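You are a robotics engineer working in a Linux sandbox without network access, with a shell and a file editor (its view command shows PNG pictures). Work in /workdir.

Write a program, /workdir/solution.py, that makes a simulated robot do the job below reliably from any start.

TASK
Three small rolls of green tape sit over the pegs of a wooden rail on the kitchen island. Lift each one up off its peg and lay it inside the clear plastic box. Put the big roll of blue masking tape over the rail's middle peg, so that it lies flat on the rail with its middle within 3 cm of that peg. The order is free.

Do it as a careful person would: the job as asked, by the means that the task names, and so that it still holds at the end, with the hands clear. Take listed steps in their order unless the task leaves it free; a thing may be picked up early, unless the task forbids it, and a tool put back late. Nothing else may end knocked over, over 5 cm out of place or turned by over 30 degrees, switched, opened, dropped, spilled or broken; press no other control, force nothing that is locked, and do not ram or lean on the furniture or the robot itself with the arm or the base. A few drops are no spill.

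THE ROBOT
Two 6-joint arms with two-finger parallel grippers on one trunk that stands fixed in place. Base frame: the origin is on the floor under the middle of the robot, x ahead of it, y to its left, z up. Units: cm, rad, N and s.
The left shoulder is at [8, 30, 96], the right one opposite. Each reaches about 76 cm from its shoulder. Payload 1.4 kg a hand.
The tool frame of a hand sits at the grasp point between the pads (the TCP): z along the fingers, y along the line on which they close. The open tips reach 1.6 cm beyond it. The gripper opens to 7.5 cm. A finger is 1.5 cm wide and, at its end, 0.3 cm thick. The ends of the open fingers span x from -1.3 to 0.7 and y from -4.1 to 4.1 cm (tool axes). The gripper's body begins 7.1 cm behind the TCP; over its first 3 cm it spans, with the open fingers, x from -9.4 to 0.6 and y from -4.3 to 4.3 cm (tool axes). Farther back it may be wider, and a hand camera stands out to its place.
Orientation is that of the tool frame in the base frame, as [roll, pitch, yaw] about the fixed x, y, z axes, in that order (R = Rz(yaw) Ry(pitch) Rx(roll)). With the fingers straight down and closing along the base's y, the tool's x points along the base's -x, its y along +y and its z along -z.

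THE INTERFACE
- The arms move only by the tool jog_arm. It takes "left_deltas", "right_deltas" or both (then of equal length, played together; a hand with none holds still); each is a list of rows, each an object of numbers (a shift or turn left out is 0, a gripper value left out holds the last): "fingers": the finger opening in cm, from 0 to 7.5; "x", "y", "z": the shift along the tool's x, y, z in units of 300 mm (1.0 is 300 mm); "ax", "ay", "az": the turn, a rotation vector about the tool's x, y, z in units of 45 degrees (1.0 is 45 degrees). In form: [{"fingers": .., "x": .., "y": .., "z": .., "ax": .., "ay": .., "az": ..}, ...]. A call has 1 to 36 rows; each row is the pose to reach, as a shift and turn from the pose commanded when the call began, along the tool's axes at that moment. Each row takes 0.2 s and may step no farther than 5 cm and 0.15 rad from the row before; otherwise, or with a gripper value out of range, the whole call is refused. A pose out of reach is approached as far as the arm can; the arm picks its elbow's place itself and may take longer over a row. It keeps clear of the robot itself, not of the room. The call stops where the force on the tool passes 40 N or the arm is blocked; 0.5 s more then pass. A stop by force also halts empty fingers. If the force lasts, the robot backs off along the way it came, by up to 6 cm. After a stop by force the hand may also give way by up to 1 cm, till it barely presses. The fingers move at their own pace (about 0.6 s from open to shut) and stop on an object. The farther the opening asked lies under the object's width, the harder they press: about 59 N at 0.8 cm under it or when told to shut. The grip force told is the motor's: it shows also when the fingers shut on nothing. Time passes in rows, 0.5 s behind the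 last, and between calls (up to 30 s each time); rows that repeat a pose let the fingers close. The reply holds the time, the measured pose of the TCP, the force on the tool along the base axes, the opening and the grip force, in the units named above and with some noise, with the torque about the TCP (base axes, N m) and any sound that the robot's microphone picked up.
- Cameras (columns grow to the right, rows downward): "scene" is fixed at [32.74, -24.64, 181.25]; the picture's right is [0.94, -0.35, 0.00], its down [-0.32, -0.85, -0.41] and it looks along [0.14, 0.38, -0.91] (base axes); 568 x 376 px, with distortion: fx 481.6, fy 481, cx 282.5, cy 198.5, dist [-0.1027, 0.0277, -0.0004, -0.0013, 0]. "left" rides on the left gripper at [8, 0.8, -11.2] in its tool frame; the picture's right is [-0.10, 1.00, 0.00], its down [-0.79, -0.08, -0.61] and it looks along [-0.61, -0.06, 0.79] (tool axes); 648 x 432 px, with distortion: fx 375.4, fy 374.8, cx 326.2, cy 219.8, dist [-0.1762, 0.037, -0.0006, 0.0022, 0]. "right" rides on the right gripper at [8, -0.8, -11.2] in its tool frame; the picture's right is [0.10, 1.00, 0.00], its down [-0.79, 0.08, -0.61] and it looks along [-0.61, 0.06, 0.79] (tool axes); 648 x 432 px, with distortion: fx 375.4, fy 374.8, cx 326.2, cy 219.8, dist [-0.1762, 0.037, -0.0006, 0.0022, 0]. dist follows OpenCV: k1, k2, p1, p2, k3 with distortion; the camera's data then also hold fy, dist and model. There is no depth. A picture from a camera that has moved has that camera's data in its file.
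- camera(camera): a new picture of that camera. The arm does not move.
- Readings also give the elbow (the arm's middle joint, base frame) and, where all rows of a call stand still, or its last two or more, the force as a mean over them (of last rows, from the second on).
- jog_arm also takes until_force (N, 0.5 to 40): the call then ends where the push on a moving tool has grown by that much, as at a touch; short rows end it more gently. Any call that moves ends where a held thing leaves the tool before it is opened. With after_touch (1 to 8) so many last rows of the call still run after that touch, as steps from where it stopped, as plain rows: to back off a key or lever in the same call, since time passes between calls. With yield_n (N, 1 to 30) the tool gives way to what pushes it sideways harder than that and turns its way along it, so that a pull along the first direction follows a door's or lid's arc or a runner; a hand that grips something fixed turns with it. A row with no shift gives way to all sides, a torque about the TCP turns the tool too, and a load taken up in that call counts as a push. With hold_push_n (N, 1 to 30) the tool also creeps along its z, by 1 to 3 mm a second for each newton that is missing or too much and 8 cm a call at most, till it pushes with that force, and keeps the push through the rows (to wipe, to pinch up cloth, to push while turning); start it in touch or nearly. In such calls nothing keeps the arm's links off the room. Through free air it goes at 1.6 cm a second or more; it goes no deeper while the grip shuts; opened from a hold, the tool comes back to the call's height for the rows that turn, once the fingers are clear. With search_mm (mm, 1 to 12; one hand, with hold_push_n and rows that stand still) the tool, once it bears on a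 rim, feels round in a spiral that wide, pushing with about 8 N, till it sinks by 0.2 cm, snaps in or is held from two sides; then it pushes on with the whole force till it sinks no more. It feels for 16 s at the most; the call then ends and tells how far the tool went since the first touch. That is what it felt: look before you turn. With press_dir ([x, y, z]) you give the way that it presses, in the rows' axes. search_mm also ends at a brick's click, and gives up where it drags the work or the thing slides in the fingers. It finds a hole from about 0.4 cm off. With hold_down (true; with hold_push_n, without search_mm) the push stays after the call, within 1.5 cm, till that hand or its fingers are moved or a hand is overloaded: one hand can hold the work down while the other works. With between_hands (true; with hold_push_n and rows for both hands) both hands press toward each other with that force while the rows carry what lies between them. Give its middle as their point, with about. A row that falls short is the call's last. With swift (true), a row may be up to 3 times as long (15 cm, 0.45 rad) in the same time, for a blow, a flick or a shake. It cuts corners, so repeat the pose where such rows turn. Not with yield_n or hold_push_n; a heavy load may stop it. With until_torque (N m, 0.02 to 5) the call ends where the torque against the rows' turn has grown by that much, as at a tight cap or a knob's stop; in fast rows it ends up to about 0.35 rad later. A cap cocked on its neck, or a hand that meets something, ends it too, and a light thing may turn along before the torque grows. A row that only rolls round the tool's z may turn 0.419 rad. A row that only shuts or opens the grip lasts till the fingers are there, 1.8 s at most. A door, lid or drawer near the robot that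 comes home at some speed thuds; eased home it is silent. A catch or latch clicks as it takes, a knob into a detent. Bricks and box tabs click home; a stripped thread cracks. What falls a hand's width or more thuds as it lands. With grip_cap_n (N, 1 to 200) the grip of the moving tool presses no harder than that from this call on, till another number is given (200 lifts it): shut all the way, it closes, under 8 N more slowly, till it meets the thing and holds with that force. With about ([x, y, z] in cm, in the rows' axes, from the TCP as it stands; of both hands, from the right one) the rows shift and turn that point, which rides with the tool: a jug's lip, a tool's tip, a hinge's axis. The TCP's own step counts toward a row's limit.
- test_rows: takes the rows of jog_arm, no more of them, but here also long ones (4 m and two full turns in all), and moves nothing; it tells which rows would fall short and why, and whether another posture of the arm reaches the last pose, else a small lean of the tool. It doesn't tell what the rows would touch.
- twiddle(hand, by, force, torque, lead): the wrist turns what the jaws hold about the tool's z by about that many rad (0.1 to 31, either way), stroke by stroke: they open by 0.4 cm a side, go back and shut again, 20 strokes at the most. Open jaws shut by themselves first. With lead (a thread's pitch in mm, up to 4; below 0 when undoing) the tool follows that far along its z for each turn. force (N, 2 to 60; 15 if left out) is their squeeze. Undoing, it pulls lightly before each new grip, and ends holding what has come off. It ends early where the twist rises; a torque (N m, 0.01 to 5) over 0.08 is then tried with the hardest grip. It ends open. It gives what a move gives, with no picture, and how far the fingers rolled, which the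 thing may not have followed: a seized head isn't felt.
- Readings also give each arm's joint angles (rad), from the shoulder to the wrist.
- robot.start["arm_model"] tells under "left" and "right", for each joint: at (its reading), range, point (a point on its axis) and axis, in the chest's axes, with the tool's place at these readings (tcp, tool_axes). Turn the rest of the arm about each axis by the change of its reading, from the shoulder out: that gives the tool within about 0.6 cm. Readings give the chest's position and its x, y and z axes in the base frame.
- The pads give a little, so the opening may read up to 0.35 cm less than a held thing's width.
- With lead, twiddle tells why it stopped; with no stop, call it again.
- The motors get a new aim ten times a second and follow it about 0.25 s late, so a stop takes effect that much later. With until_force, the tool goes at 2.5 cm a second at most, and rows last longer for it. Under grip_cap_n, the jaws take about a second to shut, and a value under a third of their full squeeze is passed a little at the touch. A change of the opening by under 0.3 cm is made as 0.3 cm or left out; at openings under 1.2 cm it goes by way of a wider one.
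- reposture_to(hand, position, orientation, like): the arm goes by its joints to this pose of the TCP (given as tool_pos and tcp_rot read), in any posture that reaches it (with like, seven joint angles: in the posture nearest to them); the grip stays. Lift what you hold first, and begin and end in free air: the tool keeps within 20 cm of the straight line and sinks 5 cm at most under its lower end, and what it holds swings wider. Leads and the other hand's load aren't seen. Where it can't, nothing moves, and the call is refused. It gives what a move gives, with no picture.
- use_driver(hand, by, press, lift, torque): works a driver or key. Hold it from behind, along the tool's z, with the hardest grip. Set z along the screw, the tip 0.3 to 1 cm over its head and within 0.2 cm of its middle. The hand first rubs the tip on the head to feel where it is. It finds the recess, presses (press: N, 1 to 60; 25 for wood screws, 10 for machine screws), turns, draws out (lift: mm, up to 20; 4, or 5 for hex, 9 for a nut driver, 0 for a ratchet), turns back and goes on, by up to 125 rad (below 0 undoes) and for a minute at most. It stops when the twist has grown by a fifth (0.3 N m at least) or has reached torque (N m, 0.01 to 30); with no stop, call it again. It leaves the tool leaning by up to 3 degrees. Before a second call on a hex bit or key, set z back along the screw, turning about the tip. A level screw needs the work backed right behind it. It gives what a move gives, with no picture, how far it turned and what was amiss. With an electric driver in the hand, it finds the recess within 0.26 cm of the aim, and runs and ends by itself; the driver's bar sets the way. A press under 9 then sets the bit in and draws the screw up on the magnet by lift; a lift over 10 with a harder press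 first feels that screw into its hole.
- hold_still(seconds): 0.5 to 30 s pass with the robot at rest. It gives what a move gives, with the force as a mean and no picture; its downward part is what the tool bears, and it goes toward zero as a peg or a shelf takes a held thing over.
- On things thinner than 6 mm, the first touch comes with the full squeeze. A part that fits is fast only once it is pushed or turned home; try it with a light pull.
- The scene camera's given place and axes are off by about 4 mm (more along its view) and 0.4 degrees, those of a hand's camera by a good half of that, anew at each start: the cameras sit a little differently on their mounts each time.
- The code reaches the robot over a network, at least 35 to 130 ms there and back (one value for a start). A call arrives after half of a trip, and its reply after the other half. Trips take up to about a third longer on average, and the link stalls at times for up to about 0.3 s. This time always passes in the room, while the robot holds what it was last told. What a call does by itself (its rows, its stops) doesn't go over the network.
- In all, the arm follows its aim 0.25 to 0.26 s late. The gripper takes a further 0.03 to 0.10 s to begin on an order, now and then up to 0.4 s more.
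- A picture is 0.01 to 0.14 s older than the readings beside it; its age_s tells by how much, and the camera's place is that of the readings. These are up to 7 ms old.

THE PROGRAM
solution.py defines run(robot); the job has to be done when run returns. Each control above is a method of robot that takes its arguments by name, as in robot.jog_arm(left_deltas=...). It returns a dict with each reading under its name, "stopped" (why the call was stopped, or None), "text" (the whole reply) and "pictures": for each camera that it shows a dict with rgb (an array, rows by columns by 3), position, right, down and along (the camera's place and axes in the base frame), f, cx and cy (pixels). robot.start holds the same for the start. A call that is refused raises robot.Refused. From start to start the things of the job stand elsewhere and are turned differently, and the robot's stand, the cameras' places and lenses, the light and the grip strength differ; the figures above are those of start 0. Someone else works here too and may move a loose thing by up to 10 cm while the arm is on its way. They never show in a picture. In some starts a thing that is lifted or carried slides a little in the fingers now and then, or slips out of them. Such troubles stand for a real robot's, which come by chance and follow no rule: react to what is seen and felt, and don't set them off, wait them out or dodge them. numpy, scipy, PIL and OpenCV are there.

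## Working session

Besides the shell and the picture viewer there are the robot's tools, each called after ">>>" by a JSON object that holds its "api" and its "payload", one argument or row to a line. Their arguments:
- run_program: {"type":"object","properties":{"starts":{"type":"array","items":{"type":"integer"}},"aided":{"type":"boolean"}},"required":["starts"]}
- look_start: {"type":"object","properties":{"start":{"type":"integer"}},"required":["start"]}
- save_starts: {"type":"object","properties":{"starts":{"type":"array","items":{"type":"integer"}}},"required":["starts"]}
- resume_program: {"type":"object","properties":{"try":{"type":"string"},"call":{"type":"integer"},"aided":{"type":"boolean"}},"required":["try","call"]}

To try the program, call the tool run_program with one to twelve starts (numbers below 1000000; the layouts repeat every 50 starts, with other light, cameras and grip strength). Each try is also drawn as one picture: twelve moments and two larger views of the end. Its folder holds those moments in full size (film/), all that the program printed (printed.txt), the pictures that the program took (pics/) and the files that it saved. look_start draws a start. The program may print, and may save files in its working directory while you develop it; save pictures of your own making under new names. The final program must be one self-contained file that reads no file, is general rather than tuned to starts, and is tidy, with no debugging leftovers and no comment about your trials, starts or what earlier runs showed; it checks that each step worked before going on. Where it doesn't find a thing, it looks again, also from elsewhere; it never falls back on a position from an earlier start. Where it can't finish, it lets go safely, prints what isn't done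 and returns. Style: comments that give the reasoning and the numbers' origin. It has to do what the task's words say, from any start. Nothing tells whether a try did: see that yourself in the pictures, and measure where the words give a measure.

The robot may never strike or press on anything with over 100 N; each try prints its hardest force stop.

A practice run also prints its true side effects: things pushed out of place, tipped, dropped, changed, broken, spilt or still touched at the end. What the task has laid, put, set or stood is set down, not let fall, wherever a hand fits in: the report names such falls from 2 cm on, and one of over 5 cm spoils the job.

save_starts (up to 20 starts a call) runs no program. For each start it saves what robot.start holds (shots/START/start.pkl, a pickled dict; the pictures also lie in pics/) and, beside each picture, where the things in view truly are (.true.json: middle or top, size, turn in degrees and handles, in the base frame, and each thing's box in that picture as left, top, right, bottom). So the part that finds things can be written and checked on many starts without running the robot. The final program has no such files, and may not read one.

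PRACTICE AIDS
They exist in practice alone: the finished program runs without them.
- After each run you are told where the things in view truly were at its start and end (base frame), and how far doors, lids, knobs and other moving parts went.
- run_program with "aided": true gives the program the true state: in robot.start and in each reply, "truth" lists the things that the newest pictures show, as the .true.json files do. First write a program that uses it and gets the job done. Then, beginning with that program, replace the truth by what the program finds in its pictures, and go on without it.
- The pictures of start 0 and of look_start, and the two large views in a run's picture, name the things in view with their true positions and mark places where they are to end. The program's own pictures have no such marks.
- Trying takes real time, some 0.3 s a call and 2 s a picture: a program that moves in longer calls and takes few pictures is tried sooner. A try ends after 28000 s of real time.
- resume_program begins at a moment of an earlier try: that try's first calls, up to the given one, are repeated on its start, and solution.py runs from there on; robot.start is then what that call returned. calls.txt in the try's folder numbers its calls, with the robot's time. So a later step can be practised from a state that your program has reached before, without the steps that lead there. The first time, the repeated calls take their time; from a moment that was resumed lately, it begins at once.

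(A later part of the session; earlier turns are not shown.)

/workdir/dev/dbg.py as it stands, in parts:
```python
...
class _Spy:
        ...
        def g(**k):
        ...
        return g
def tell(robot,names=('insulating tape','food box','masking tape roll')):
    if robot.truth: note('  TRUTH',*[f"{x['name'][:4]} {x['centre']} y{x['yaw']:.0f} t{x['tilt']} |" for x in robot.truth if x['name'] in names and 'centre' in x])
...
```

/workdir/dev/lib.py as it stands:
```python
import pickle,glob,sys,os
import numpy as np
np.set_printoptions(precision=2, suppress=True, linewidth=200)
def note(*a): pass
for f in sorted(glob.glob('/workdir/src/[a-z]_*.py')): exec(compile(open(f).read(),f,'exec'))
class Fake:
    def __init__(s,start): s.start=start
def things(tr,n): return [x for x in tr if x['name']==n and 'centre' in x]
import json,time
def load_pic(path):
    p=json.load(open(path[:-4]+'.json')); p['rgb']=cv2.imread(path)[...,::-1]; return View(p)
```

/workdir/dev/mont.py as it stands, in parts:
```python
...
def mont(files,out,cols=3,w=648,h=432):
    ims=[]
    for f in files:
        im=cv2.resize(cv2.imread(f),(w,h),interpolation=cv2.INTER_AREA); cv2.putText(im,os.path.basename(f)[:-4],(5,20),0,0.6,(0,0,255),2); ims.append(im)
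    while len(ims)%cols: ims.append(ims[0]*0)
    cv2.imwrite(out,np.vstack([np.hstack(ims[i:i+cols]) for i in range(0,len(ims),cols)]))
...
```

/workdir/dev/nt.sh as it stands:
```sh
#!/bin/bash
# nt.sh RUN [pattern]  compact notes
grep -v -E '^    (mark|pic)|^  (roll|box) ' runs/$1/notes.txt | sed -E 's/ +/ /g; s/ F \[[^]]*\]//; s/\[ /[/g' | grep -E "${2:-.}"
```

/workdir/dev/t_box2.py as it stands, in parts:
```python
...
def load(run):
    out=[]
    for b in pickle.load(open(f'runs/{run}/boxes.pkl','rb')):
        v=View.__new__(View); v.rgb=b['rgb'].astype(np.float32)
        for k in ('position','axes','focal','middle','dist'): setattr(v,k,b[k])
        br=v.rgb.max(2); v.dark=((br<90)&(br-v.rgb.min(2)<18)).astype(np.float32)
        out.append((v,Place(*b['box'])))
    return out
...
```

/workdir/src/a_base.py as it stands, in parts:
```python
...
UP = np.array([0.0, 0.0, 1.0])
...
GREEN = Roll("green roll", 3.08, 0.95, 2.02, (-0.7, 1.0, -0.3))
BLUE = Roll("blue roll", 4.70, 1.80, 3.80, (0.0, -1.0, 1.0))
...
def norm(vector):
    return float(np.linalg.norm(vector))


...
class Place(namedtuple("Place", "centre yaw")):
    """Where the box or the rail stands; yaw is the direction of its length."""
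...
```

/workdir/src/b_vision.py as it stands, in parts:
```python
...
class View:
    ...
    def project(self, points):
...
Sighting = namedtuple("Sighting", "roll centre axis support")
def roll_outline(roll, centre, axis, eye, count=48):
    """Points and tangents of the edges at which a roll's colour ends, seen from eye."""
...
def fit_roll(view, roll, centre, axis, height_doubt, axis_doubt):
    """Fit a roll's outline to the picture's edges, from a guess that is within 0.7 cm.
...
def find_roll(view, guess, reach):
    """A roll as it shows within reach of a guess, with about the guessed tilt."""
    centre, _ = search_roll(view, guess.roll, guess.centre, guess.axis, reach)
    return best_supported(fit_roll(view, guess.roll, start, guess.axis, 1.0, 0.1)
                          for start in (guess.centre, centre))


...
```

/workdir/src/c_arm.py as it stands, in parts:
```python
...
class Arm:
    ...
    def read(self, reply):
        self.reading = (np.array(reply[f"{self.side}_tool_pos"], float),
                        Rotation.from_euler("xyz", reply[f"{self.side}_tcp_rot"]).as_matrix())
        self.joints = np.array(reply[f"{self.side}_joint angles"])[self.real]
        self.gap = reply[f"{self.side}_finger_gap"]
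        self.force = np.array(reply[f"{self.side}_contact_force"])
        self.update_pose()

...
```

>>> {"api": "run_program", "payload": {
  "starts": [0,2,6,18,29,46],
  "aided": true
}}

```text
start 0: the program ran to its end; ended at 363 s after 230 calls; force stops 0; side effects: none; picture: runs/013_start0/film.png
truly, at the start (base frame, cm): insulating tape middle [62.0, 19.8, 93.5], turned -90.0 degrees; food box top [47.1, -6.8, 89.2], turned -104.0 degrees; insulating tape middle [62.0, 3.8, 93.5], turned -90.0 degrees; insulating tape middle [62.0, 11.8, 93.5], turned -90.0 degrees; masking tape roll middle [47.3, 15.0, 90.6], turned 176.0 degrees; dowelled rail middle [62.0, 11.8, 90.7], turned -90.0 degrees; food box middle [47.1, -6.8, 91.8], turned -104.0 degrees; soft-face mallet middle [50.6, -23.9, 90.6], turned -3.0 degrees; dowel 1 middle [62.0, 19.8, 93.8], slid to 0.0 (shut -0.1, open 1.5); dowel 2 middle [62.0, 11.8, 93.8], slid to 0.0 (shut -0.1, open 1.5); dowel 3 middle [62.0, 3.8, 93.8], slid to 0.0 (shut -0.1, open 1.5)
truly, at the end (base frame, cm): insulating tape middle [47.5, -6.7, 90.1], turned -106.0 degrees; food box top [48.4, -3.0, 89.2], turned -104.0 degrees; insulating tape middle [48.8, -3.2, 92.0], turned -99.0 degrees; insulating tape middle [49.5, 0.3, 90.1], turned -66.0 degrees; masking tape roll middle [60.2, 12.6, 94.4], turned 168.0 degrees; dowelled rail middle [62.0, 11.8, 90.7], turned -90.0 degrees; soft-face mallet middle [50.6, -23.9, 90.6], turned -3.0 degrees
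truly, parts that move: dowel 1 slides from -1 (shut) to 15 (open) mm: 0 at the start, 0 to 0 on the way, 0 at the end; dowel 2 slides from -1 (shut) to 15 (open) mm: 0 at the start, 0 to 0 on the way, 0 at the end; dowel 3 slides from -1 (shut) to 15 (open) mm: 0 at the start, 0 to 0 on the way, 0 at the end
Done.

start 2: the program ran to its end; ended at 424 s after 249 calls; force stops 0; side effects: none; picture: runs/013_start2/film.png
truly, at the start (base frame, cm): insulating tape middle [67.0, 13.7, 93.5], turned -90.0 degrees; food box top [50.3, -5.4, 89.2], turned -62.0 degrees; insulating tape middle [67.0, -2.3, 93.5], turned -90.0 degrees; insulating tape middle [67.0, 5.7, 93.5], turned -90.0 degrees; masking tape roll middle [54.6, 14.6, 90.6], turned -174.0 degrees; dowelled rail middle [67.0, 5.7, 90.7], turned -90.0 degrees; food box middle [50.3, -5.4, 91.8], turned -62.0 degrees; soft-face mallet middle [55.5, -30.8, 90.6], turned 0.0 degrees; dowel 1 middle [67.0, 13.7, 93.8], slid to 0.0 (shut -0.1, open 1.5); dowel 2 middle [67.0, 5.7, 93.8], slid to 0.0 (shut -0.1, open 1.5)
truly, at the end (base frame, cm): insulating tape middle [51.9, -8.3, 90.1], turned -57.0 degrees; food box top [50.3, -5.6, 89.2], turned -62.0 degrees; insulating tape middle [50.5, -5.1, 92.0], turned -66.0 degrees; insulating tape middle [48.8, -2.3, 90.1], turned -66.0 degrees; masking tape roll middle [67.9, 5.4, 94.4], turned 168.0 degrees; dowelled rail middle [67.0, 5.7, 90.7], turned -90.0 degrees
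truly, parts that move: dowel 1 slides from -1 (shut) to 15 (open) mm: 0 at the start, 0 to 0 on the way, 0 at the end; dowel 2 slides from -1 (shut) to 15 (open) mm: 0 at the start, 0 to 0 on the way, 0 at the end; dowel 3 slides from -1 (shut) to 15 (open) mm: 0 at the start, 0 to 0 on the way, 0 at the end
Looking again: the green roll is gone from between the fingers.
Done.

start 6: the program ran to its end; ended at 568 s after 304 calls; force stops 0; side effects: none; picture: runs/013_start6/film.png
truly, at the start (base frame, cm): insulating tape middle [67.0, 21.6, 93.5], turned -90.0 degrees; food box top [53.8, -6.0, 89.2], turned -102.0 degrees; insulating tape middle [67.0, 5.6, 93.5], turned -90.0 degrees; insulating tape middle [67.0, 13.6, 93.5], turned -90.0 degrees; masking tape roll middle [53.2, 12.3, 90.6], turned 152.0 degrees; dowelled rail middle [67.0, 13.6, 90.7], turned -90.0 degrees; food box middle [53.8, -6.0, 91.8], turned -102.0 degrees; soft-face mallet middle [55.5, -22.9, 90.6], turned 0.0 degrees
truly, at the end (base frame, cm): insulating tape middle [54.6, -3.6, 90.1], turned -73.0 degrees; food box top [54.0, -6.8, 89.2], turned -102.0 degrees; insulating tape middle [53.7, -6.9, 92.0], turned -63.0 degrees; insulating tape middle [53.3, -10.5, 90.1], turned -106.0 degrees; masking tape roll middle [67.1, 13.9, 94.4], turned 145.0 degrees; dowelled rail middle [67.0, 13.6, 90.7], turned -90.0 degrees
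truly, parts that move: near island cabinet top drawer slides from 0 (shut) to 460 (open) mm: 0 at the start, 0 to 0 on the way, 0 at the end; dowel 1 slides from -1 (shut) to 15 (open) mm: 0 at the start, 0 to 0 on the way, 0 at the end; dowel 2 slides from -1 (shut) to 15 (open) mm: 0 at the start, 0 to 0 on the way, 0 at the end; dowel 3 slides from -1 (shut) to 15 (open) mm: 0 at the start, 0 to 0 on the way, 0 at the end
Looking again: the green roll is gone from between the fingers.
Looking again: the green roll is gone from between the fingers.
Looking again: the green roll is gone from between the fingers.
Looking again: the green roll is gone from between the fingers.
Looking again: the green roll isn't where it was expected.
Looking again: the rail isn't seen.
Not done: the blue roll isn't on the middle peg; the blue roll isn't on the middle peg.

start 18: the program ran to its end; ended at 1125 s after 504 calls; force stops 0; side effects: none; picture: runs/013_start18/film.png
truly, at the start (base frame, cm): insulating tape middle [62.0, 9.5, 93.5], turned -90.0 degrees; food box top [48.3, -10.7, 89.2], turned -86.0 degrees; insulating tape middle [62.0, -6.5, 93.5], turned -90.0 degrees; insulating tape middle [62.0, 1.5, 93.5], turned -90.0 degrees; masking tape roll middle [45.4, 10.1, 90.6], turned -115.0 degrees; dowelled rail middle [62.0, 1.5, 90.7], turned -90.0 degrees; food box middle [48.3, -10.7, 91.8], turned -86.0 degrees; soft-face mallet middle [50.5, -35.0, 90.6], turned 0.0 degrees; dowel 3 middle [62.0, -6.5, 93.8], slid to 0.0 (shut -0.1, open 1.5); dowel 1 middle [62.0, 9.5, 93.8], slid to 0.0 (shut -0.1, open 1.5); dowel 2 middle [62.0, 1.5, 93.8], slid to 0.0 (shut -0.1, open 1.5)
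truly, at the end (base frame, cm): insulating tape middle [48.9, -14.5, 90.1], turned -90.0 degrees; food box top [48.3, -10.8, 89.2], turned -82.0 degrees; insulating tape middle [48.4, -10.8, 92.0], turned -144.0 degrees; insulating tape middle [48.0, -7.3, 90.1], turned -69.0 degrees; masking tape roll middle [60.6, 5.4, 94.4], turned -143.0 degrees; dowelled rail middle [61.8, 2.4, 90.7], turned -90.0 degrees; soft-face mallet middle [50.5, -35.0, 90.6], turned 0.0 degrees; food box middle [48.3, -10.8, 91.8], turned -82.0 degrees
truly, parts that move: dowel 3 slides from -1 (shut) to 15 (open) mm: 0 at the start, 0 to 0 on the way, 0 at the end; dowel 1 slides from -1 (shut) to 15 (open) mm: 0 at the start, 0 to 0 on the way, 0 at the end; dowel 2 slides from -1 (shut) to 15 (open) mm: 0 at the start, 0 to 0 on the way, 0 at the end
Looking again: the fingers didn't close on the roll as they should.
Looking again: the rail isn't seen.
Looking again: the rail isn't seen.
Looking again: the rail isn't seen.
Looking again: the rail isn't seen.
Looking again: the rail isn't seen.
Looking again: the rail isn't seen.
Looking again: the rail isn't seen.
Looking again: the rail isn't seen.
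Looking again: the rail isn't seen.
Looking again: the rail isn't seen.
Looking again: the rail isn't seen.
Looking again: the rail isn't seen.
Looking again: the rail isn't seen.
Looking again: the rail isn't seen.
Looking again: the rail isn't seen.
Looking again: the rail isn't seen.
Stopping: the rail isn't seen.
Not done: the rail isn't found.

start 29: the program ran to its end; ended at 444 s after 276 calls; force stops 0; side effects: none; picture: runs/013_start29/film.png
truly, at the start (base frame, cm): insulating tape middle [62.0, 10.2, 93.5], turned -90.0 degrees; food box top [45.9, -14.1, 89.2], turned 106.0 degrees; insulating tape middle [62.0, -5.8, 93.5], turned -90.0 degrees; insulating tape middle [62.0, 2.2, 93.5], turned -90.0 degrees; masking tape roll middle [47.0, 6.8, 90.6], turned -131.0 degrees; dowelled rail middle [62.0, 2.2, 90.7], turned -90.0 degrees; food box middle [45.9, -14.1, 91.8], turned 106.0 degrees; soft-face mallet middle [50.5, -34.3, 90.6], turned 0.0 degrees; dowel 1 middle [62.0, 10.2, 93.8], slid to 0.0 (shut -0.1, open 1.5); dowel 3 middle [62.0, -5.8, 93.8], slid to 0.0 (shut -0.1, open 1.5); dowel 2 middle [62.0, 2.2, 93.8], slid to 0.0 (shut -0.1, open 1.5)
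truly, at the end (base frame, cm): insulating tape middle [45.1, -10.6, 90.1], turned 60.0 degrees; food box top [46.2, -14.1, 89.2], turned 105.0 degrees; insulating tape middle [46.2, -13.9, 92.0], turned -134.0 degrees; insulating tape middle [47.4, -17.5, 90.1], turned -118.0 degrees; masking tape roll middle [61.0, 2.9, 94.4], turned -135.0 degrees; dowelled rail middle [62.0, 2.2, 90.7], turned -90.0 degrees; soft-face mallet middle [50.5, -34.3, 90.6], turned 0.0 degrees; food box middle [46.2, -14.1, 91.8], turned 105.0 degrees
truly, parts that move: dowel 1 slides from -1 (shut) to 15 (open) mm: 0 at the start, 0 to 0 on the way, 0 at the end; dowel 3 slides from -1 (shut) to 15 (open) mm: 0 at the start, 0 to 0 on the way, 0 at the end; dowel 2 slides from -1 (shut) to 15 (open) mm: 0 at the start, 0 to 0 on the way, 0 at the end
Looking again: the roll has slipped out of the fingers.
Looking again: the green roll doesn't come up.
Done.

start 46: the program ran to its end; ended at 346 s after 227 calls; force stops 0; side effects: none; picture: runs/013_start46/film.png
truly, at the start (base frame, cm): insulating tape middle [67.0, 37.9, 93.5], turned -90.0 degrees; food box top [55.1, 9.8, 89.2], turned 87.0 degrees; insulating tape middle [67.0, 21.9, 93.5], turned -90.0 degrees; insulating tape middle [67.0, 29.9, 93.5], turned -90.0 degrees; masking tape roll middle [53.5, 28.4, 90.6], turned 83.0 degrees; dowelled rail middle [67.0, 29.9, 90.7], turned -90.0 degrees; food box middle [55.1, 9.8, 91.8], turned 87.0 degrees; dowel 2 middle [67.0, 29.9, 93.8], slid to 0.0 (shut -0.1, open 1.5); dowel 3 middle [67.0, 21.9, 93.8], slid to 0.0 (shut -0.1, open 1.5); dowel 1 middle [67.0, 37.9, 93.8], slid to 0.0 (shut -0.1, open 1.5); soft-face mallet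 middle [55.5, -6.6, 90.6], turned 0.0 degrees
truly, at the end (base frame, cm): insulating tape middle [55.6, 13.5, 90.1], turned -42.0 degrees; food box top [55.4, 9.9, 89.2], turned 88.0 degrees; insulating tape middle [55.7, 9.6, 92.0], turned -117.0 degrees; insulating tape middle [55.4, 6.1, 90.1], turned -136.0 degrees; masking tape roll middle [66.8, 29.7, 94.4], turned 99.0 degrees; dowelled rail middle [67.0, 29.9, 90.7], turned -90.0 degrees; dowel 1 middle [67.0, 37.9, 93.8], slid to 0.0 (shut -0.1, open 1.5)
truly, parts that move: dowel 2 slides from -1 (shut) to 15 (open) mm: 0 at the start, 0 to 0 on the way, 0 at the end; dowel 3 slides from -1 (shut) to 15 (open) mm: 0 at the start, 0 to 0 on the way, 0 at the end; dowel 1 slides from -1 (shut) to 15 (open) mm: 0 at the start, 0 to 0 on the way, 0 at the end; near island cabinet top drawer slides from 0 (shut) to 460 (open) mm: 0 at the start, 0 to 0 on the way, 0 at the end
Done.
```

```bash
cd /workdir; sed -i "s/'^    (mark|pic)|^  (roll|box) '/'^    (mark|pic)|^  (roll|rail) '/" dev/nt.sh; sed -i "s/def tell(robot,names=('insulating tape','food box','masking tape roll'))/def tell(robot,names=('insulating tape','food box','masking tape roll','dowelled rail'))/" dev/dbg.py; echo ==0; grep -E '^  rail|box seen|rail seen|lay miss' runs/013_start0/notes.txt | sed -E 's/ +/ /g' ; dev/nt.sh 013_start0 | tail -32
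```

```text
==0
 rail [61.25 12. 92.6 ] 90.00 [0.8 0.8 0.8] box [46.19 -6.84 94.7 ] 76.17 1.00
 lay miss [ 0.17 0.05 -0.01] lag [0.87 0.06 1.86]
 rail [61. 11.75 92.6 ] 90.00 [0.79 0.79 0.91] box [46.2 -6.82 94.7 ] 76.16 0.99
 box seen [0.19 0.25 0.51] -0.39 0.92
 box seen [ 0.41 -0.21 0.08] -1.80 0.74
 lay miss [0.19 0.02 0.74] lag [ 0.08 -0.03 2.01]
 rail [61. 11.75 92.6 ] 90.00 [0.79 0.79 0.91] box [47.3 -2.94 94.7 ] 76.08 0.99
 lay miss [-0. 0.01 -0.17] lag [-0.08 0.2 0.06]
 rail [61. 11.75 92.6 ] 90.00 [0.79 0.89 0.91] box [47.28 -2.94 94.7 ] 76.33 1.00
 box seen [ 0.82 -0.39 -0.17] 0.07 0.74
 box seen [ 0.04 0.08 -0.05] 0.09 0.77
 lay miss [ 0.11 0. -0.18] lag [0.02 0.02 1.43]
 rail [61. 11.75 92.6 ] 90.00 [0.79 0.89 0.91] box [47.48 -3.05 94.7 ] 75.93 0.98
 lay miss [-0.18 0.01 -0.31] lag [-0.27 0.25 -0.09]
 rail [61. 11.75 92.6 ] 90.00 [0.85 0.9 0.91] box [47.48 -3.07 94.7 ] 76.04 0.98
 box seen [ 0.21 -0.08 0.26] 0.42 0.79
 box seen [ 0.1 0.05 -0.1 ] -0.01 1.00
 lay miss [ 0.13 0.01 -0.04] lag [ 0.6 -0.28 1.82]
 rail [61. 11.75 92.6 ] 90.00 [0.84 0.9 0.92] box [47.49 -3.06 94.7 ] 75.87 0.99
 rail seen [-1.75 1. 0. ] 6.88 [0.96 0.95 0. ]
 lay miss [ 0.21 0.03 -0.11] lag [ 0.91 -0.22 1.19]
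 rail [60.75 11.75 92.6 ] 90.00 [0.79 0.52 0.67] box [47.5 -3.07 94.7 ] 75.86 1.00
 confirm [46.32 15.02 90.68] [-0.03 0.02 0.05] [-0. -0.] 1.00
 l 4 at [44.69 11.24 92.99] lag [0.04 0.22 0.28] gap 3.82 
 l 3 at [44.7 11.22 91.68] lag [0.1 0.21 0.23] gap 3.82 
 closer [-0.01 -0. -0.01] [-0.01 0. ] 1.00
 grasp miss [-0.01 0.02 -0.04]
 l 7 at [44.66 11.22 91.59] lag [0.06 0.21 0.14] gap 1.25 
 l 10 at [44.77 11.19 98.2 ] lag [-0.38 0.48 -1.63] gap 1.25 
 l 2 at [44.83 11.19 100.29] lag [-0.29 0.49 -1.46] gap 1.25 
 hold [0.4 -0.15 0.14] [-0.03 -0.01] 0.83 gap 1.25
LAY [61. 11.75 92.6 ] cost 0.14 tilt 0.00 az -28.35
 l 11 at [58.46 8.63 100.42] lag [-0.17 0.13 0.34] gap 1.25 
 hold [-0.11 -0.04 -0.13] [0.01 0. ] 0.81 gap 1.25
 rail seen [-1.75 1. 0. ] 6.88 [0.96 0.95 0. ]
 l 2 at [56.72 9.52 97.64] lag [-0.43 0.15 -2.28] gap 1.25 
 l 4 at [56.84 9.55 96.32] lag [-0.41 0.16 -1.65] gap 1.25 
 l 3 at [56.92 9.54 95.52] lag [-0.38 0.19 -1.33] gap 1.25 
 l 2 at [56.99 9.49 95.51] lag [-0.35 0.19 -1.02] gap 1.25 
 l 2 at [56.9 9.55 95.56] lag [-0.42 0.26 -0.64] gap 1.25 
 l 2 at [56.9 9.5 95.5] lag [-0.48 0.27 -0.33] gap 1.25 
 l 2 at [57.15 9.43 95.46] lag [-0.28 0.21 -0.08] gap 1.25 
 l 2 at [57.11 9.33 95.45] lag [-0.14 0.06 0.16] gap 1.25 
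 l 2 at [57.16 9.47 95.45] lag [0.05 0.03 0.4 ] gap 1.25 
 l 2 at [57.15 9.45 95.44] lag [0.23 0. 0.63] gap 1.25 
 l 2 at [57.2 9.4 95.41] lag [0.47 -0.09 0.83] gap 1.25 
 l 2 at [57.21 9.44 95.4 ] lag [0.71 -0.14 1.01] gap 1.25 
 l 2 at [57.18 9.41 95.39] lag [0.91 -0.22 1.19] gap 1.25 
 lay miss [0.21 0.03 -0.11] lag [0.91 -0.22 1.19]
 l 2 at [57.3 9.39 95.56] lag [0.34 -0.07 0.52] gap 1.25 
 l 5 at [57.01 9.5 95.02] lag [0.02 0.05 0.02] gap 2.83 
 l 7 at [57.3 9.41 100.49] lag [-0.06 0.11 -0.17] gap 2.83 
 l 24 at [24.06 46.09 104.09] lag [0.06 0.09 0.09] gap 7.49 
 TRUTH insu [47.5, -6.7, 90.1] y-106 t0 | insu [48.8, -3.2, 92.0] y-99 t0 | insu [49.5, 0.3, 90.1] y-66 t0 | mask [60.2, 12.6, 94.4] y168 t0 |
```

```bash
cd /workdir && cat > dev/pics.py <<'E'
# pics.py RUN cols width call...   montage of the pictures taken at these calls
import sys,re,glob; sys.path.insert(0,'/workdir/dev'); from mont import mont
def files(run):
    calls=[int(m) for m in re.findall(r'pic \w+ call (\d+)',open(f'/workdir/runs/{run}/notes.txt').read())]
    return dict(zip(calls,[f for f in sorted(glob.glob(f'/workdir/runs/{run}/pics/*.png')) if not f.split('/')[-1].startswith('000')]))
if __name__=='__main__':
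    fs=[]
    for a in sys.argv[3:]:
        if 'start' in a: F=files(a)
        else: fs.append(F[int(a)])
    w=int(sys.argv[2]); mont(fs,'/workdir/out/m.png',int(sys.argv[1]),w,w*2//3)
E
cat > dev/nt.sh <<'E'
#!/bin/bash
# nt.sh RUN [pattern]  compact notes; lines carry the call number of the last picture
awk '/^    pic/{c=$4;next} /^    mark|^  roll |^  rail \[/{next} {if ($0 ~ /^    [lr] /) print; else print "#" c, $0}' /workdir/runs/$1/notes.txt | sed -E 's/ +/ /g; s/ F \[[^]]*\]//; s/\[ /[/g; s/ \]/]/g' | grep -E "${2:-.}"
E
dev/nt.sh 013_start0 | sed -n '/#56/,/TRUTH/p' | head -30;  dev/nt.sh 013_start2 'closer|TROUBLE'; dev/nt.sh 013_start6 'closer|TROUBLE|TAKE'
```

```text
#19 closer [0. 0. 0.] [0. 0.] 0.00
#19 TROUBLE the green roll is gone from between the fingers
#31 closer [-0.99 1.34 0.51] [-0.02 -0.03] 0.43
#66 closer [0.04 0.02 -0.15] [0. 0.] 1.00
#101 closer [-0.03 -0.23 -0.06] [0.01 0.] 1.00
#135 closer [0.04 0.06 0.01] [-0. -0.] 1.00
#168 closer [0. 0.09 0.08] [0. -0.] 1.00
#198 closer [-0.01 -0. -0.01] [0. -0.] 1.00
#234 closer [-0.01 -0.04 -0.05] [-0. -0.] 1.00
#7 TAKE left green roll [66.42 21.62 93.55] cost 2.14 hold [-0.69 0. 0.78] pitch 50.00 az -37.90 goal [46. 4. 88.85]
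#13 closer [0.27 -0.27 -0.17] [0.05 -0.03] 0.51
#32 TAKE right green roll [46.21 4.05 89.8] cost 0.70 hold [-0.64 -2.3 1.17] pitch 35.00 az 10.26 goal [54.07 -2.42 89.2]
#43 closer [0.01 0. -0.08] [0. -0.] 0.90
#71 TAKE left green roll [66.42 13.66 93.55] cost 3.01 hold [-0.69 0. 0.78] pitch 50.00 az -35.14 goal [56. 24. 88.85]
#77 closer [0.19 -0.1 -0.18] [0.05 -0.02] 0.53
#97 TAKE left green roll [56.11 23.9 89.8] cost 2.04 hold [-0.64 2.3 1.17] pitch 35.00 az -6.96 goal [52.54 -9.26 89.2]
#107 closer [-0.02 -0. -0.15] [0. 0.] 0.90
#132 TAKE left green roll [66.45 5.69 93.55] cost 3.35 hold [-0.82 0. 0.58] pitch 65.00 az -61.92 goal [56. 24. 88.85]
#138 closer [0. 0. 0.] [0. 0.] 0.00
#138 TROUBLE the green roll is gone from between the fingers
#143 TAKE left green roll [66.45 5.68 93.55] cost 3.38 hold [-0.82 0. 0.58] pitch 65.00 az -61.92 goal [56. 24. 88.85]
#150 closer [0.23 -1.56 0.42] [-0.02 -0.01] 0.28
#150 TROUBLE the green roll is gone from between the fingers
#155 TAKE left green roll [66.46 5.69 93.55] cost 3.45 hold [-0.82 0. 0.58] pitch 65.00 az -61.92 goal [56. 24. 88.85]
#160 closer [0.06 -0.41 0.11] [-0.01 0.02] 0.34
#160 TROUBLE the green roll is gone from between the fingers
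#165 TAKE left green roll [66.46 5.69 93.55] cost 3.42 hold [-0.82 0. 0.58] pitch 65.00 az -61.92 goal [56. 24. 88.85]
#172 closer [0.04 -0.41 0.16] [-0.02 0.02] 0.33
#172 TROUBLE the green roll is gone from between the fingers
#177 TAKE left green roll [66.46 5.68 93.55] cost 3.43 hold [-0.82 0. 0.58] pitch 65.00 az -61.92 goal [56. 24. 88.85]
#184 closer [0.01 -0.25 0.1] [-0.03 0.03] 0.36
#206 TAKE left green roll [57.41 24.18 89.8] cost 0.29 hold [-0.66 2.3 1.11] pitch 40.00 az -6.47 goal [53.23 -6.81 91.1]
#210 TROUBLE the green roll isn't where it was expected
#218 TAKE left green roll [50.16 25.62 89.8] cost 0.29 hold [-0.66 2.3 1.11] pitch 40.00 az -5.67 goal [53.23 -6.8 91.1]
#225 closer [0. 0.03 -0.05] [0. -0.] 0.85
#250 TAKE left blue roll [52.67 12.35 90.65] cost 0.32 hold [-0.11 -4.15 1.04] pitch 50.00 az -20.73 goal [66.25 13.75 92.6]
#257 closer [0.02 0.07 -0.1] [-0. -0.] 1.00
#295 TROUBLE the rail isn't seen
```

```bash
cd /workdir && dev/nt.sh 013_start0 | awk '/box seen/{c++} c>=1' | head -16; grep -E 'pic' runs/013_start0/notes.txt | sed -n 12,18p | tr -d '\n'; python3 dev/pics.py 3 432 013_start2 19 31 013_start6 13 77 138 184 210
```

```text
#51 box seen [0.19 0.25 0.51] -0.39 0.92
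#51 LAY [45.52 -9.96 89.2] cost 1.15 tilt 10.00 az -55.46
 l 8 at [46.93 -8.02 100.62] lag [0.03 0.15 0.87] gap 1.56 
#53 hold [-0.02 0.03 0.03] [-0. -0.] 0.95 gap 1.56
#53 box seen [0.41 -0.21 0.08] -1.80 0.74
 l 2 at [47.15 -8.26 99.09] lag [-0.04 0.3 0.28] gap 1.56 
 l 2 at [47.26 -8.43 99.37] lag [-0.04 0.32 -0.08] gap 1.56 
 l 4 at [47.01 -8.25 96.15] lag [-0.09 0.33 -1.23] gap 1.56 
 l 4 at [47.07 -8.38 94.51] lag [-0.07 0.21 -0.87] gap 1.56 
 l 4 at [47.17 -8.35 93.29] lag [-0. 0.17 -0.1] gap 1.56 
 l 4 at [47.12 -8.42 92.45] lag [-0. 0.07 0.95] gap 1.56 
 l 3 at [47.25 -8.46 92.46] lag [0.08 -0.03 2.01] gap 1.56 
#53 lay miss [0.19 0.02 0.74] lag [0.08 -0.03 2.01]
 l 2 at [47.17 -8.34 92.46] lag [-0.09 0.13 0.42] gap 1.56 
 l 5 at [47.17 -8.39 92.56] lag [-0.1 0.08 0.52] gap 2.50 
 l 9 at [47.63 -8.78 98.42] lag [-0.28 0.27 -1.37] gap 2.57 
    pic left call 49    pic left call 51    pic left call 53    pic left call 62    pic scene call 67    pic left call 69    pic left call 72
```

View /workdir/out/m.png

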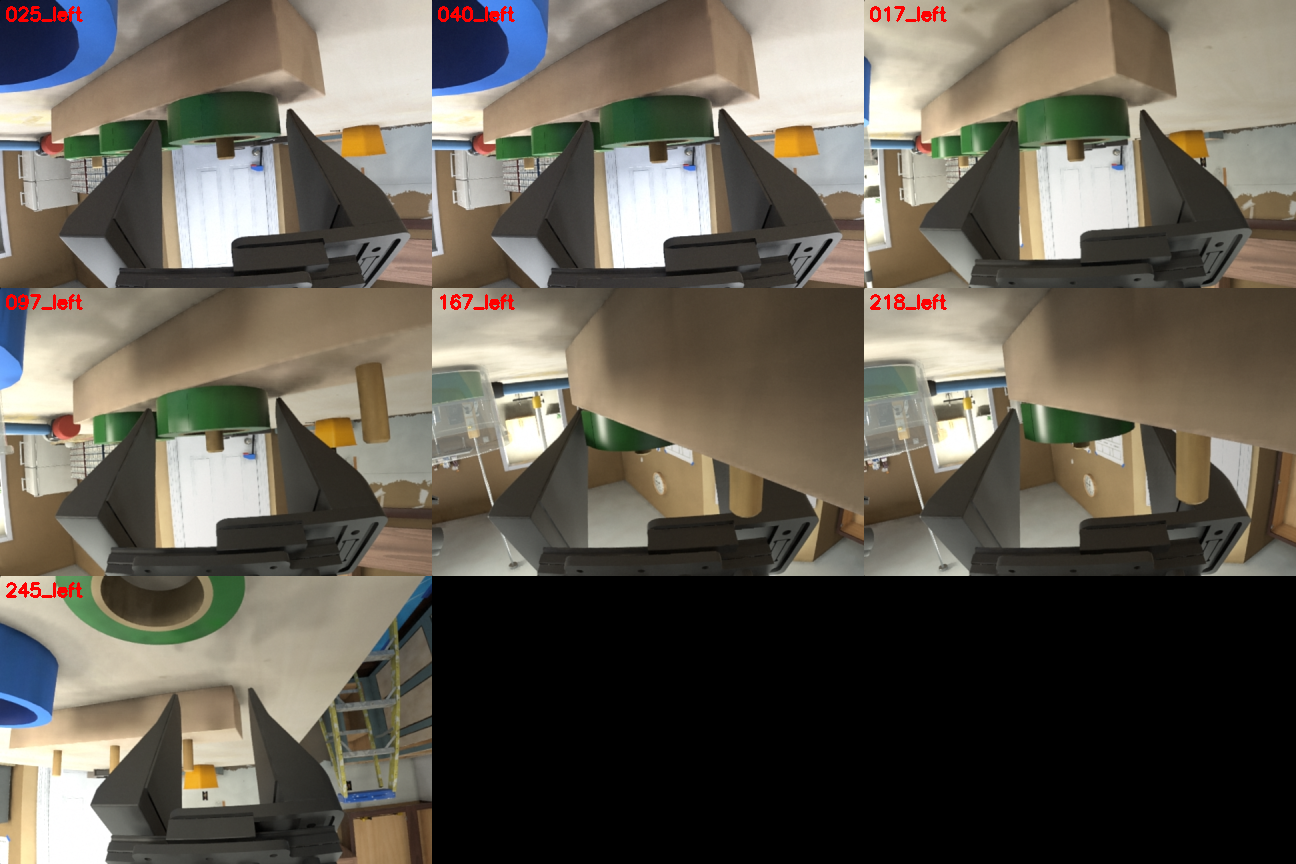

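```bash
cd /workdir && cat >> dev/lib.py <<'E'
sys.path.insert(0,'/workdir/dev')
from pics import files as _files
def hand_view(run,call):
    pos,ax,n,c=[x for x in pickle.load(open(f'runs/{run}/views.pkl','rb')) if x[2]==call][0]
    v=load_pic(_files(run)[call]); v.position,v.axes=pos,ax
    c['rolls']=[Sighting(GREEN if n[0]=='g' else BLUE,p,a,1) for n,p,a in c['rolls']]
    for k in ('rail','box'): c[k]=c[k] and Place(*c[k])
    return v,c
def draw(im,v,s,col,k=1):
    for p in v.project(roll_outline(s.roll,s.centre,s.axis,v.position)[0]): cv2.circle(im,tuple(np.round(p*k).astype(int).tolist()),2,col,-1)
E
cat > /tmp/t.py <<'E'
exec(open('/workdir/dev/lib.py').read())
ims=[]
for run,call in (('013_start2',19),('013_start2',31),('013_start6',13),('013_start6',77)):
    v,c=hand_view(run,call); g=min(c['rolls'],key=lambda s:norm(s.centre-c['tcp']))
    s=fit_roll(v,GREEN,g.centre,UP,1,.1); s2=find_roll(v,g,1.2); print(s.centre-g.centre,s.support,s2.centre-g.centre,s2.support,v.position-g.centre)
    im=cv2.resize(v.rgb[...,::-1].astype(np.uint8),None,fx=2,fy=2); draw(im,v,g,(0,0,255),2); draw(im,v,s2,(0,255,255),2); ims.append(im[200:560,360:1000])
cv2.imwrite('out/m.png',np.vstack([np.hstack(ims[:2]),np.hstack(ims[2:])]))
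E
python3 /tmp/t.py
```

```text
[0. 0. 0.] 0.0 [0. 0. 0.] 0.0 [-11.09   8.47   1.94]
[-1.09  1.52  0.55] 0.42857142857142855 [-1.09  1.52  0.55] 0.42857142857142855 [-10.97   8.37   1.84]
[0.03 0.12 0.06] 0.5135135135135135 [-0.11  0.4   0.1 ] 0.5454545454545454 [-10.26   9.76   1.94]
[ 0.11  0.04 -0.15] 0.5348837209302325 [ 0.11  0.04 -0.15] 0.5348837209302325 [-10.75   9.06   1.73]
```

View /workdir/out/m.png

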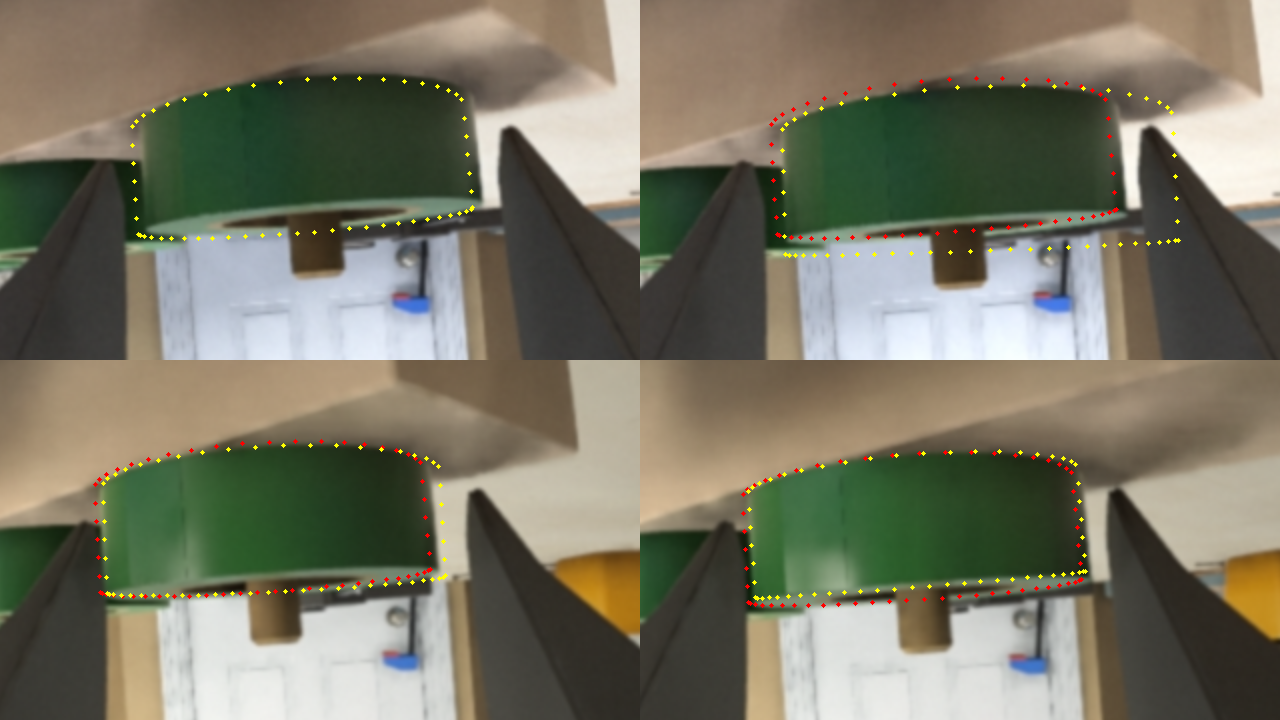

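```bash
cd /workdir && dev/nt.sh 013_start0 | awk '/box seen/{c++} c>=1' | sed -n 17,19p; echo; dev/nt.sh 013_start29 | grep -B14 -A6 'slipped' | cut -c1-200; echo;  dev/nt.sh 013_start29 | grep -B16 -A3 'come up' | cut -c1-200; echo; dev/nt.sh 013_start18 | grep -B9 -A2 "didn't close"| cut -c1-200; dev/nt.sh 013_start18 | grep -B2 -A14 "rail seen" | cut -c1-200
```

```text
#62 !! left hand out of reach, approached as far as the arm can: row 1 (row 1: the arm can't take that pose from this posture; short by 1.9 cm and 0.0 rad)
 l 2 at [47.94 -9.04 101.02] lag [-0.02 0.06 -0.93] gap 2.57 SHORT
 l 30 at [23.87 45.85 104.68] lag [-0.14 -0.15 0.68] gap 7.49 

#40 learn 1.34 [0.99] [0.52 -2.15 3.35 -4.07 -0.03 -0.34] [-0.72 -0.07 -0.17]
#40 confirm [44.25 17.68 89.87] [0.01 0. 0.07] [0. 0.] 0.96
 r 2 at [42. 18.63 95.84] lag [-0.1 0.15 0.66] gap 4.22 
 r 2 at [41.89 18.04 94.33] lag [-0.07 0.05 0.58] gap 4.22 
#43 learn 0.65 [0.99] [0.6 -2.17 3.43 -4.26 0.06 -0.18] [-0.79 -0.06 -0.2]
#43 confirm [44.27 17.64 89.82] [0.02 -0.03 -0.05] [0. 0.] 0.90
 r 4 at [41.83 18.09 92.58] lag [-0.08 0.09 0.84] gap 4.22 
 r 4 at [41.87 18.1 91.07] lag [-0.07 0.13 1.04] gap 4.22 
 r 2 at [41.87 18.08 90.71] lag [-0.12 0.06 0.88] gap 4.22 
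#47 closer [-0.06 0.01 -0.] [0. 0.] 0.83
#47 grasp miss [-0.08 -0.04 -0.16]
 r 7 at [41.97 18.19 90.7] lag [-0.02 0.16 0.86] gap 1.74 
#47 !! stopped in row 10 (right hand): the held thing left the tool; the commanded pose is now the measured one
 r 10 at [42.41 18.64 98.07] lag [-0.13 -0.02 -0.31] gap 0.00 stopped in row 10 (right hand): the held thing left the tool; the commanded pose is now the measured one SHORT
#47 TROUBLE the roll has slipped out of the fingers
#47 !! right hand out of reach, approached as far as the arm can: row 1 (row 1: the arm can't take that pose from this posture; short by 1.9 cm and 0.0 rad)
 r 2 at [42.32 18.58 98.25] lag [-0.22 -0.2 -2.27] gap 0.00 SHORT
 r 34 at [24.08 -46.07 104.16] lag [0.08 -0.07 0.15] gap 7.50 
#52 TRUTH insu [40.3, 20.0, 89.7] y73 t0 | insu [62.0, -5.8, 93.5] y-90 t0 | insu [62.0, 2.2, 93.5] y-90 t0 | mask [50.2, 2.6, 90.6] y-130 t0 | food [45.9, -14.1, 91.8] y106 t0 |
 r 31 at [33.99 13.44 102.34] lag [-0.06 -0.2 0.35] gap 7.50 
#54 learn 0.39 [1. 0.99] [0.67 -2.23 3.39 -4.37 0.5 0.48] [-0.91 0.09 -0.14]

 r 2 at [41.42 17.92 90.62] lag [-0.06 0.01 0.37] gap 4.18 
#62 grasp miss [0.04 -0.05 -0.22]
 r 7 at [41.49 18.03 90.56] lag [0.01 0.12 0.31] gap 1.85 
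 r 10 at [41.87 18.44 99.52] lag [-0.06 -0.06 0.71] gap 1.85 
 r 2 at [41.26 17.63 96.37] lag [-0.27 -0.41 -1.91] gap 1.85 
#67 hold [-0.28 -0.17 0.29] [0. -0.] 1.00 gap 1.85
 r 4 at [41.44 18.01 95.22] lag [-0.13 -0.19 -1.06] gap 1.74 
 r 4 at [41.4 17.89 94.22] lag [-0.13 -0.23 -0.05] gap 1.74 
 r 4 at [41.43 17.98 92.82] lag [-0.11 -0.2 0.56] gap 1.74 
 r 4 at [41.4 17.97 90.93] lag [-0.11 -0.14 0.66] gap 1.74 
 r 2 at [41.45 18.01 90.92] lag [-0.13 -0.14 1.02] gap 1.74 
 r 2 at [41.71 18.33 90.94] lag [0.11 0.16 1.38] gap 1.74 
 r 2 at [41.74 18.34 90.94] lag [0.37 0.49 1.74] gap 1.74 
 r 2 at [41.67 18.22 90.94] lag [-0.03 -0.06 0.4] gap 1.74 
 r 5 at [41.64 18.24 90.93] lag [-0.06 -0.04 0.39] gap 2.73 
 r 10 at [42.03 18.67 98.76] lag [-0.19 -0.28 -0.03] gap 2.73 
#76 TROUBLE the green roll doesn't come up
 r 35 at [24.09 -46.19 104.11] lag [0.09 -0.2 0.1] gap 7.50 
#80 TRUTH insu [40.6, 19.9, 89.7] y77 t0 | insu [62.0, -5.8, 93.5] y-90 t0 | insu [62.0, 2.2, 93.5] y-90 t0 | mask [50.2, 2.6, 90.6] y-130 t0 | food [45.9, -14.1, 91.8] y106 t0 |
 r 30 at [34.3 13.2 102.52] lag [-0.06 -0.35 0.53] gap 7.50 

#141 confirm [63.46 -6.58 93.54] [0.04 0.05 -0.02] [-0. 0.] 0.90
 r 4 at [63.67 -7.38 95.71] lag [0.02 -0.14 0.57] gap 7.49 
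 r 3 at [63.36 -7.29 92.81] lag [-0.07 -0.11 -0.79] gap 7.49 
#144 closer [0.66 1.94 0.78] [-0.01 -0.1] 1.00
 r 3 at [63.78 -5.42 95.56] lag [0.12 -0.11 -0.1] gap 7.49 
 r 2 at [63.85 -5.4 95.61] lag [-0.01 -0.13 0.51] gap 7.49 
#144 grasp miss [-0.03 0.04 0.64]
 r 7 at [63.88 -5.31 95.76] lag [0.04 -0.03 0.66] gap 0.00 
 r 5 at [63.86 -5.31 95.6] lag [0.04 -0.03 0.49] gap 7.49 
#144 TROUBLE the fingers didn't close on the roll as they should
 r 3 at [63. -5.48 100.15] lag [0. -0.13 0.2] gap 7.49 
 r 28 at [24.03 -45.98 103.99] lag [0.03 0.03 0.] gap 7.49 
 l 13 at [60.18 -1.31 99.78] lag [-0.36 0.04 -0.28] gap 1.26 
#237 hold [-0.11 -0.01 0.02] [0. 0.] 0.81 gap 1.26
#237 rail seen [0. 0.25 0.] 0.00 [0.73 0.85 0.]
 l 2 at [60.5 -1.04 99.89] lag [-0.49 0.14 -0.44] gap 1.26 
 l 4 at [60.77 -1.15 96.81] lag [-0.35 0.06 -1.52] gap 1.26 
 l 4 at [60.83 -1.22 95.81] lag [-0.13 -0.09 -0.76] gap 1.26 
 l 2 at [60.85 -1.16 95.74] lag [0.09 -0.13 -0.08] gap 1.26 
 l 2 at [60.75 -1.2 95.7] lag [0.21 -0.21 0.58] gap 1.26 
 l 2 at [60.75 -1.18 95.68] lag [0.34 -0.27 1.21] gap 1.26 
 l 2 at [60.75 -1.19 95.7] lag [0.46 -0.33 1.85] gap 1.26 
#237 lay miss [0.12 0.04 0.35] lag [0.46 -0.33 1.85]
 l 2 at [60.76 -1.25 95.85] lag [0.09 -0.13 0.54] gap 1.26 
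 l 5 at [60.68 -1.2 95.81] lag [0.01 -0.07 0.5] gap 2.77 
 l 6 at [60.63 -1.21 100.4] lag [-0.07 0.1 0.35] gap 2.77 
 l 31 at [24.02 46.06 104.29] lag [0.02 0.06 0.28] gap 7.49 
#250 TRUTH insu [48.9, -14.5, 90.1] y-90 t0 | insu [48.4, -10.8, 92.0] y-144 t0 | insu [48.0, -7.3, 90.1] y-69 t0 | mask [60.6, 5.4, 94.4] y-143 t0 | food [48.3, -10.8, 91.8] y-82 t0 |
#250 MISSING ['the rail']
```

```bash
cd /workdir && grep -E 'pic' runs/013_start18/notes.txt | awk '$4>135 && $4<255{printf $4" "}'; python3 dev/pics.py 3 432 013_start18 141 144 237 246 250 013_start0 53 62 67 013_start29 52
```

```text
136 138 141 144 151 153 157 160 164 171 173 184 188 190 194 196 200 205 207 209 218 222 224 228 231 235 237 246 250 252 254 
```

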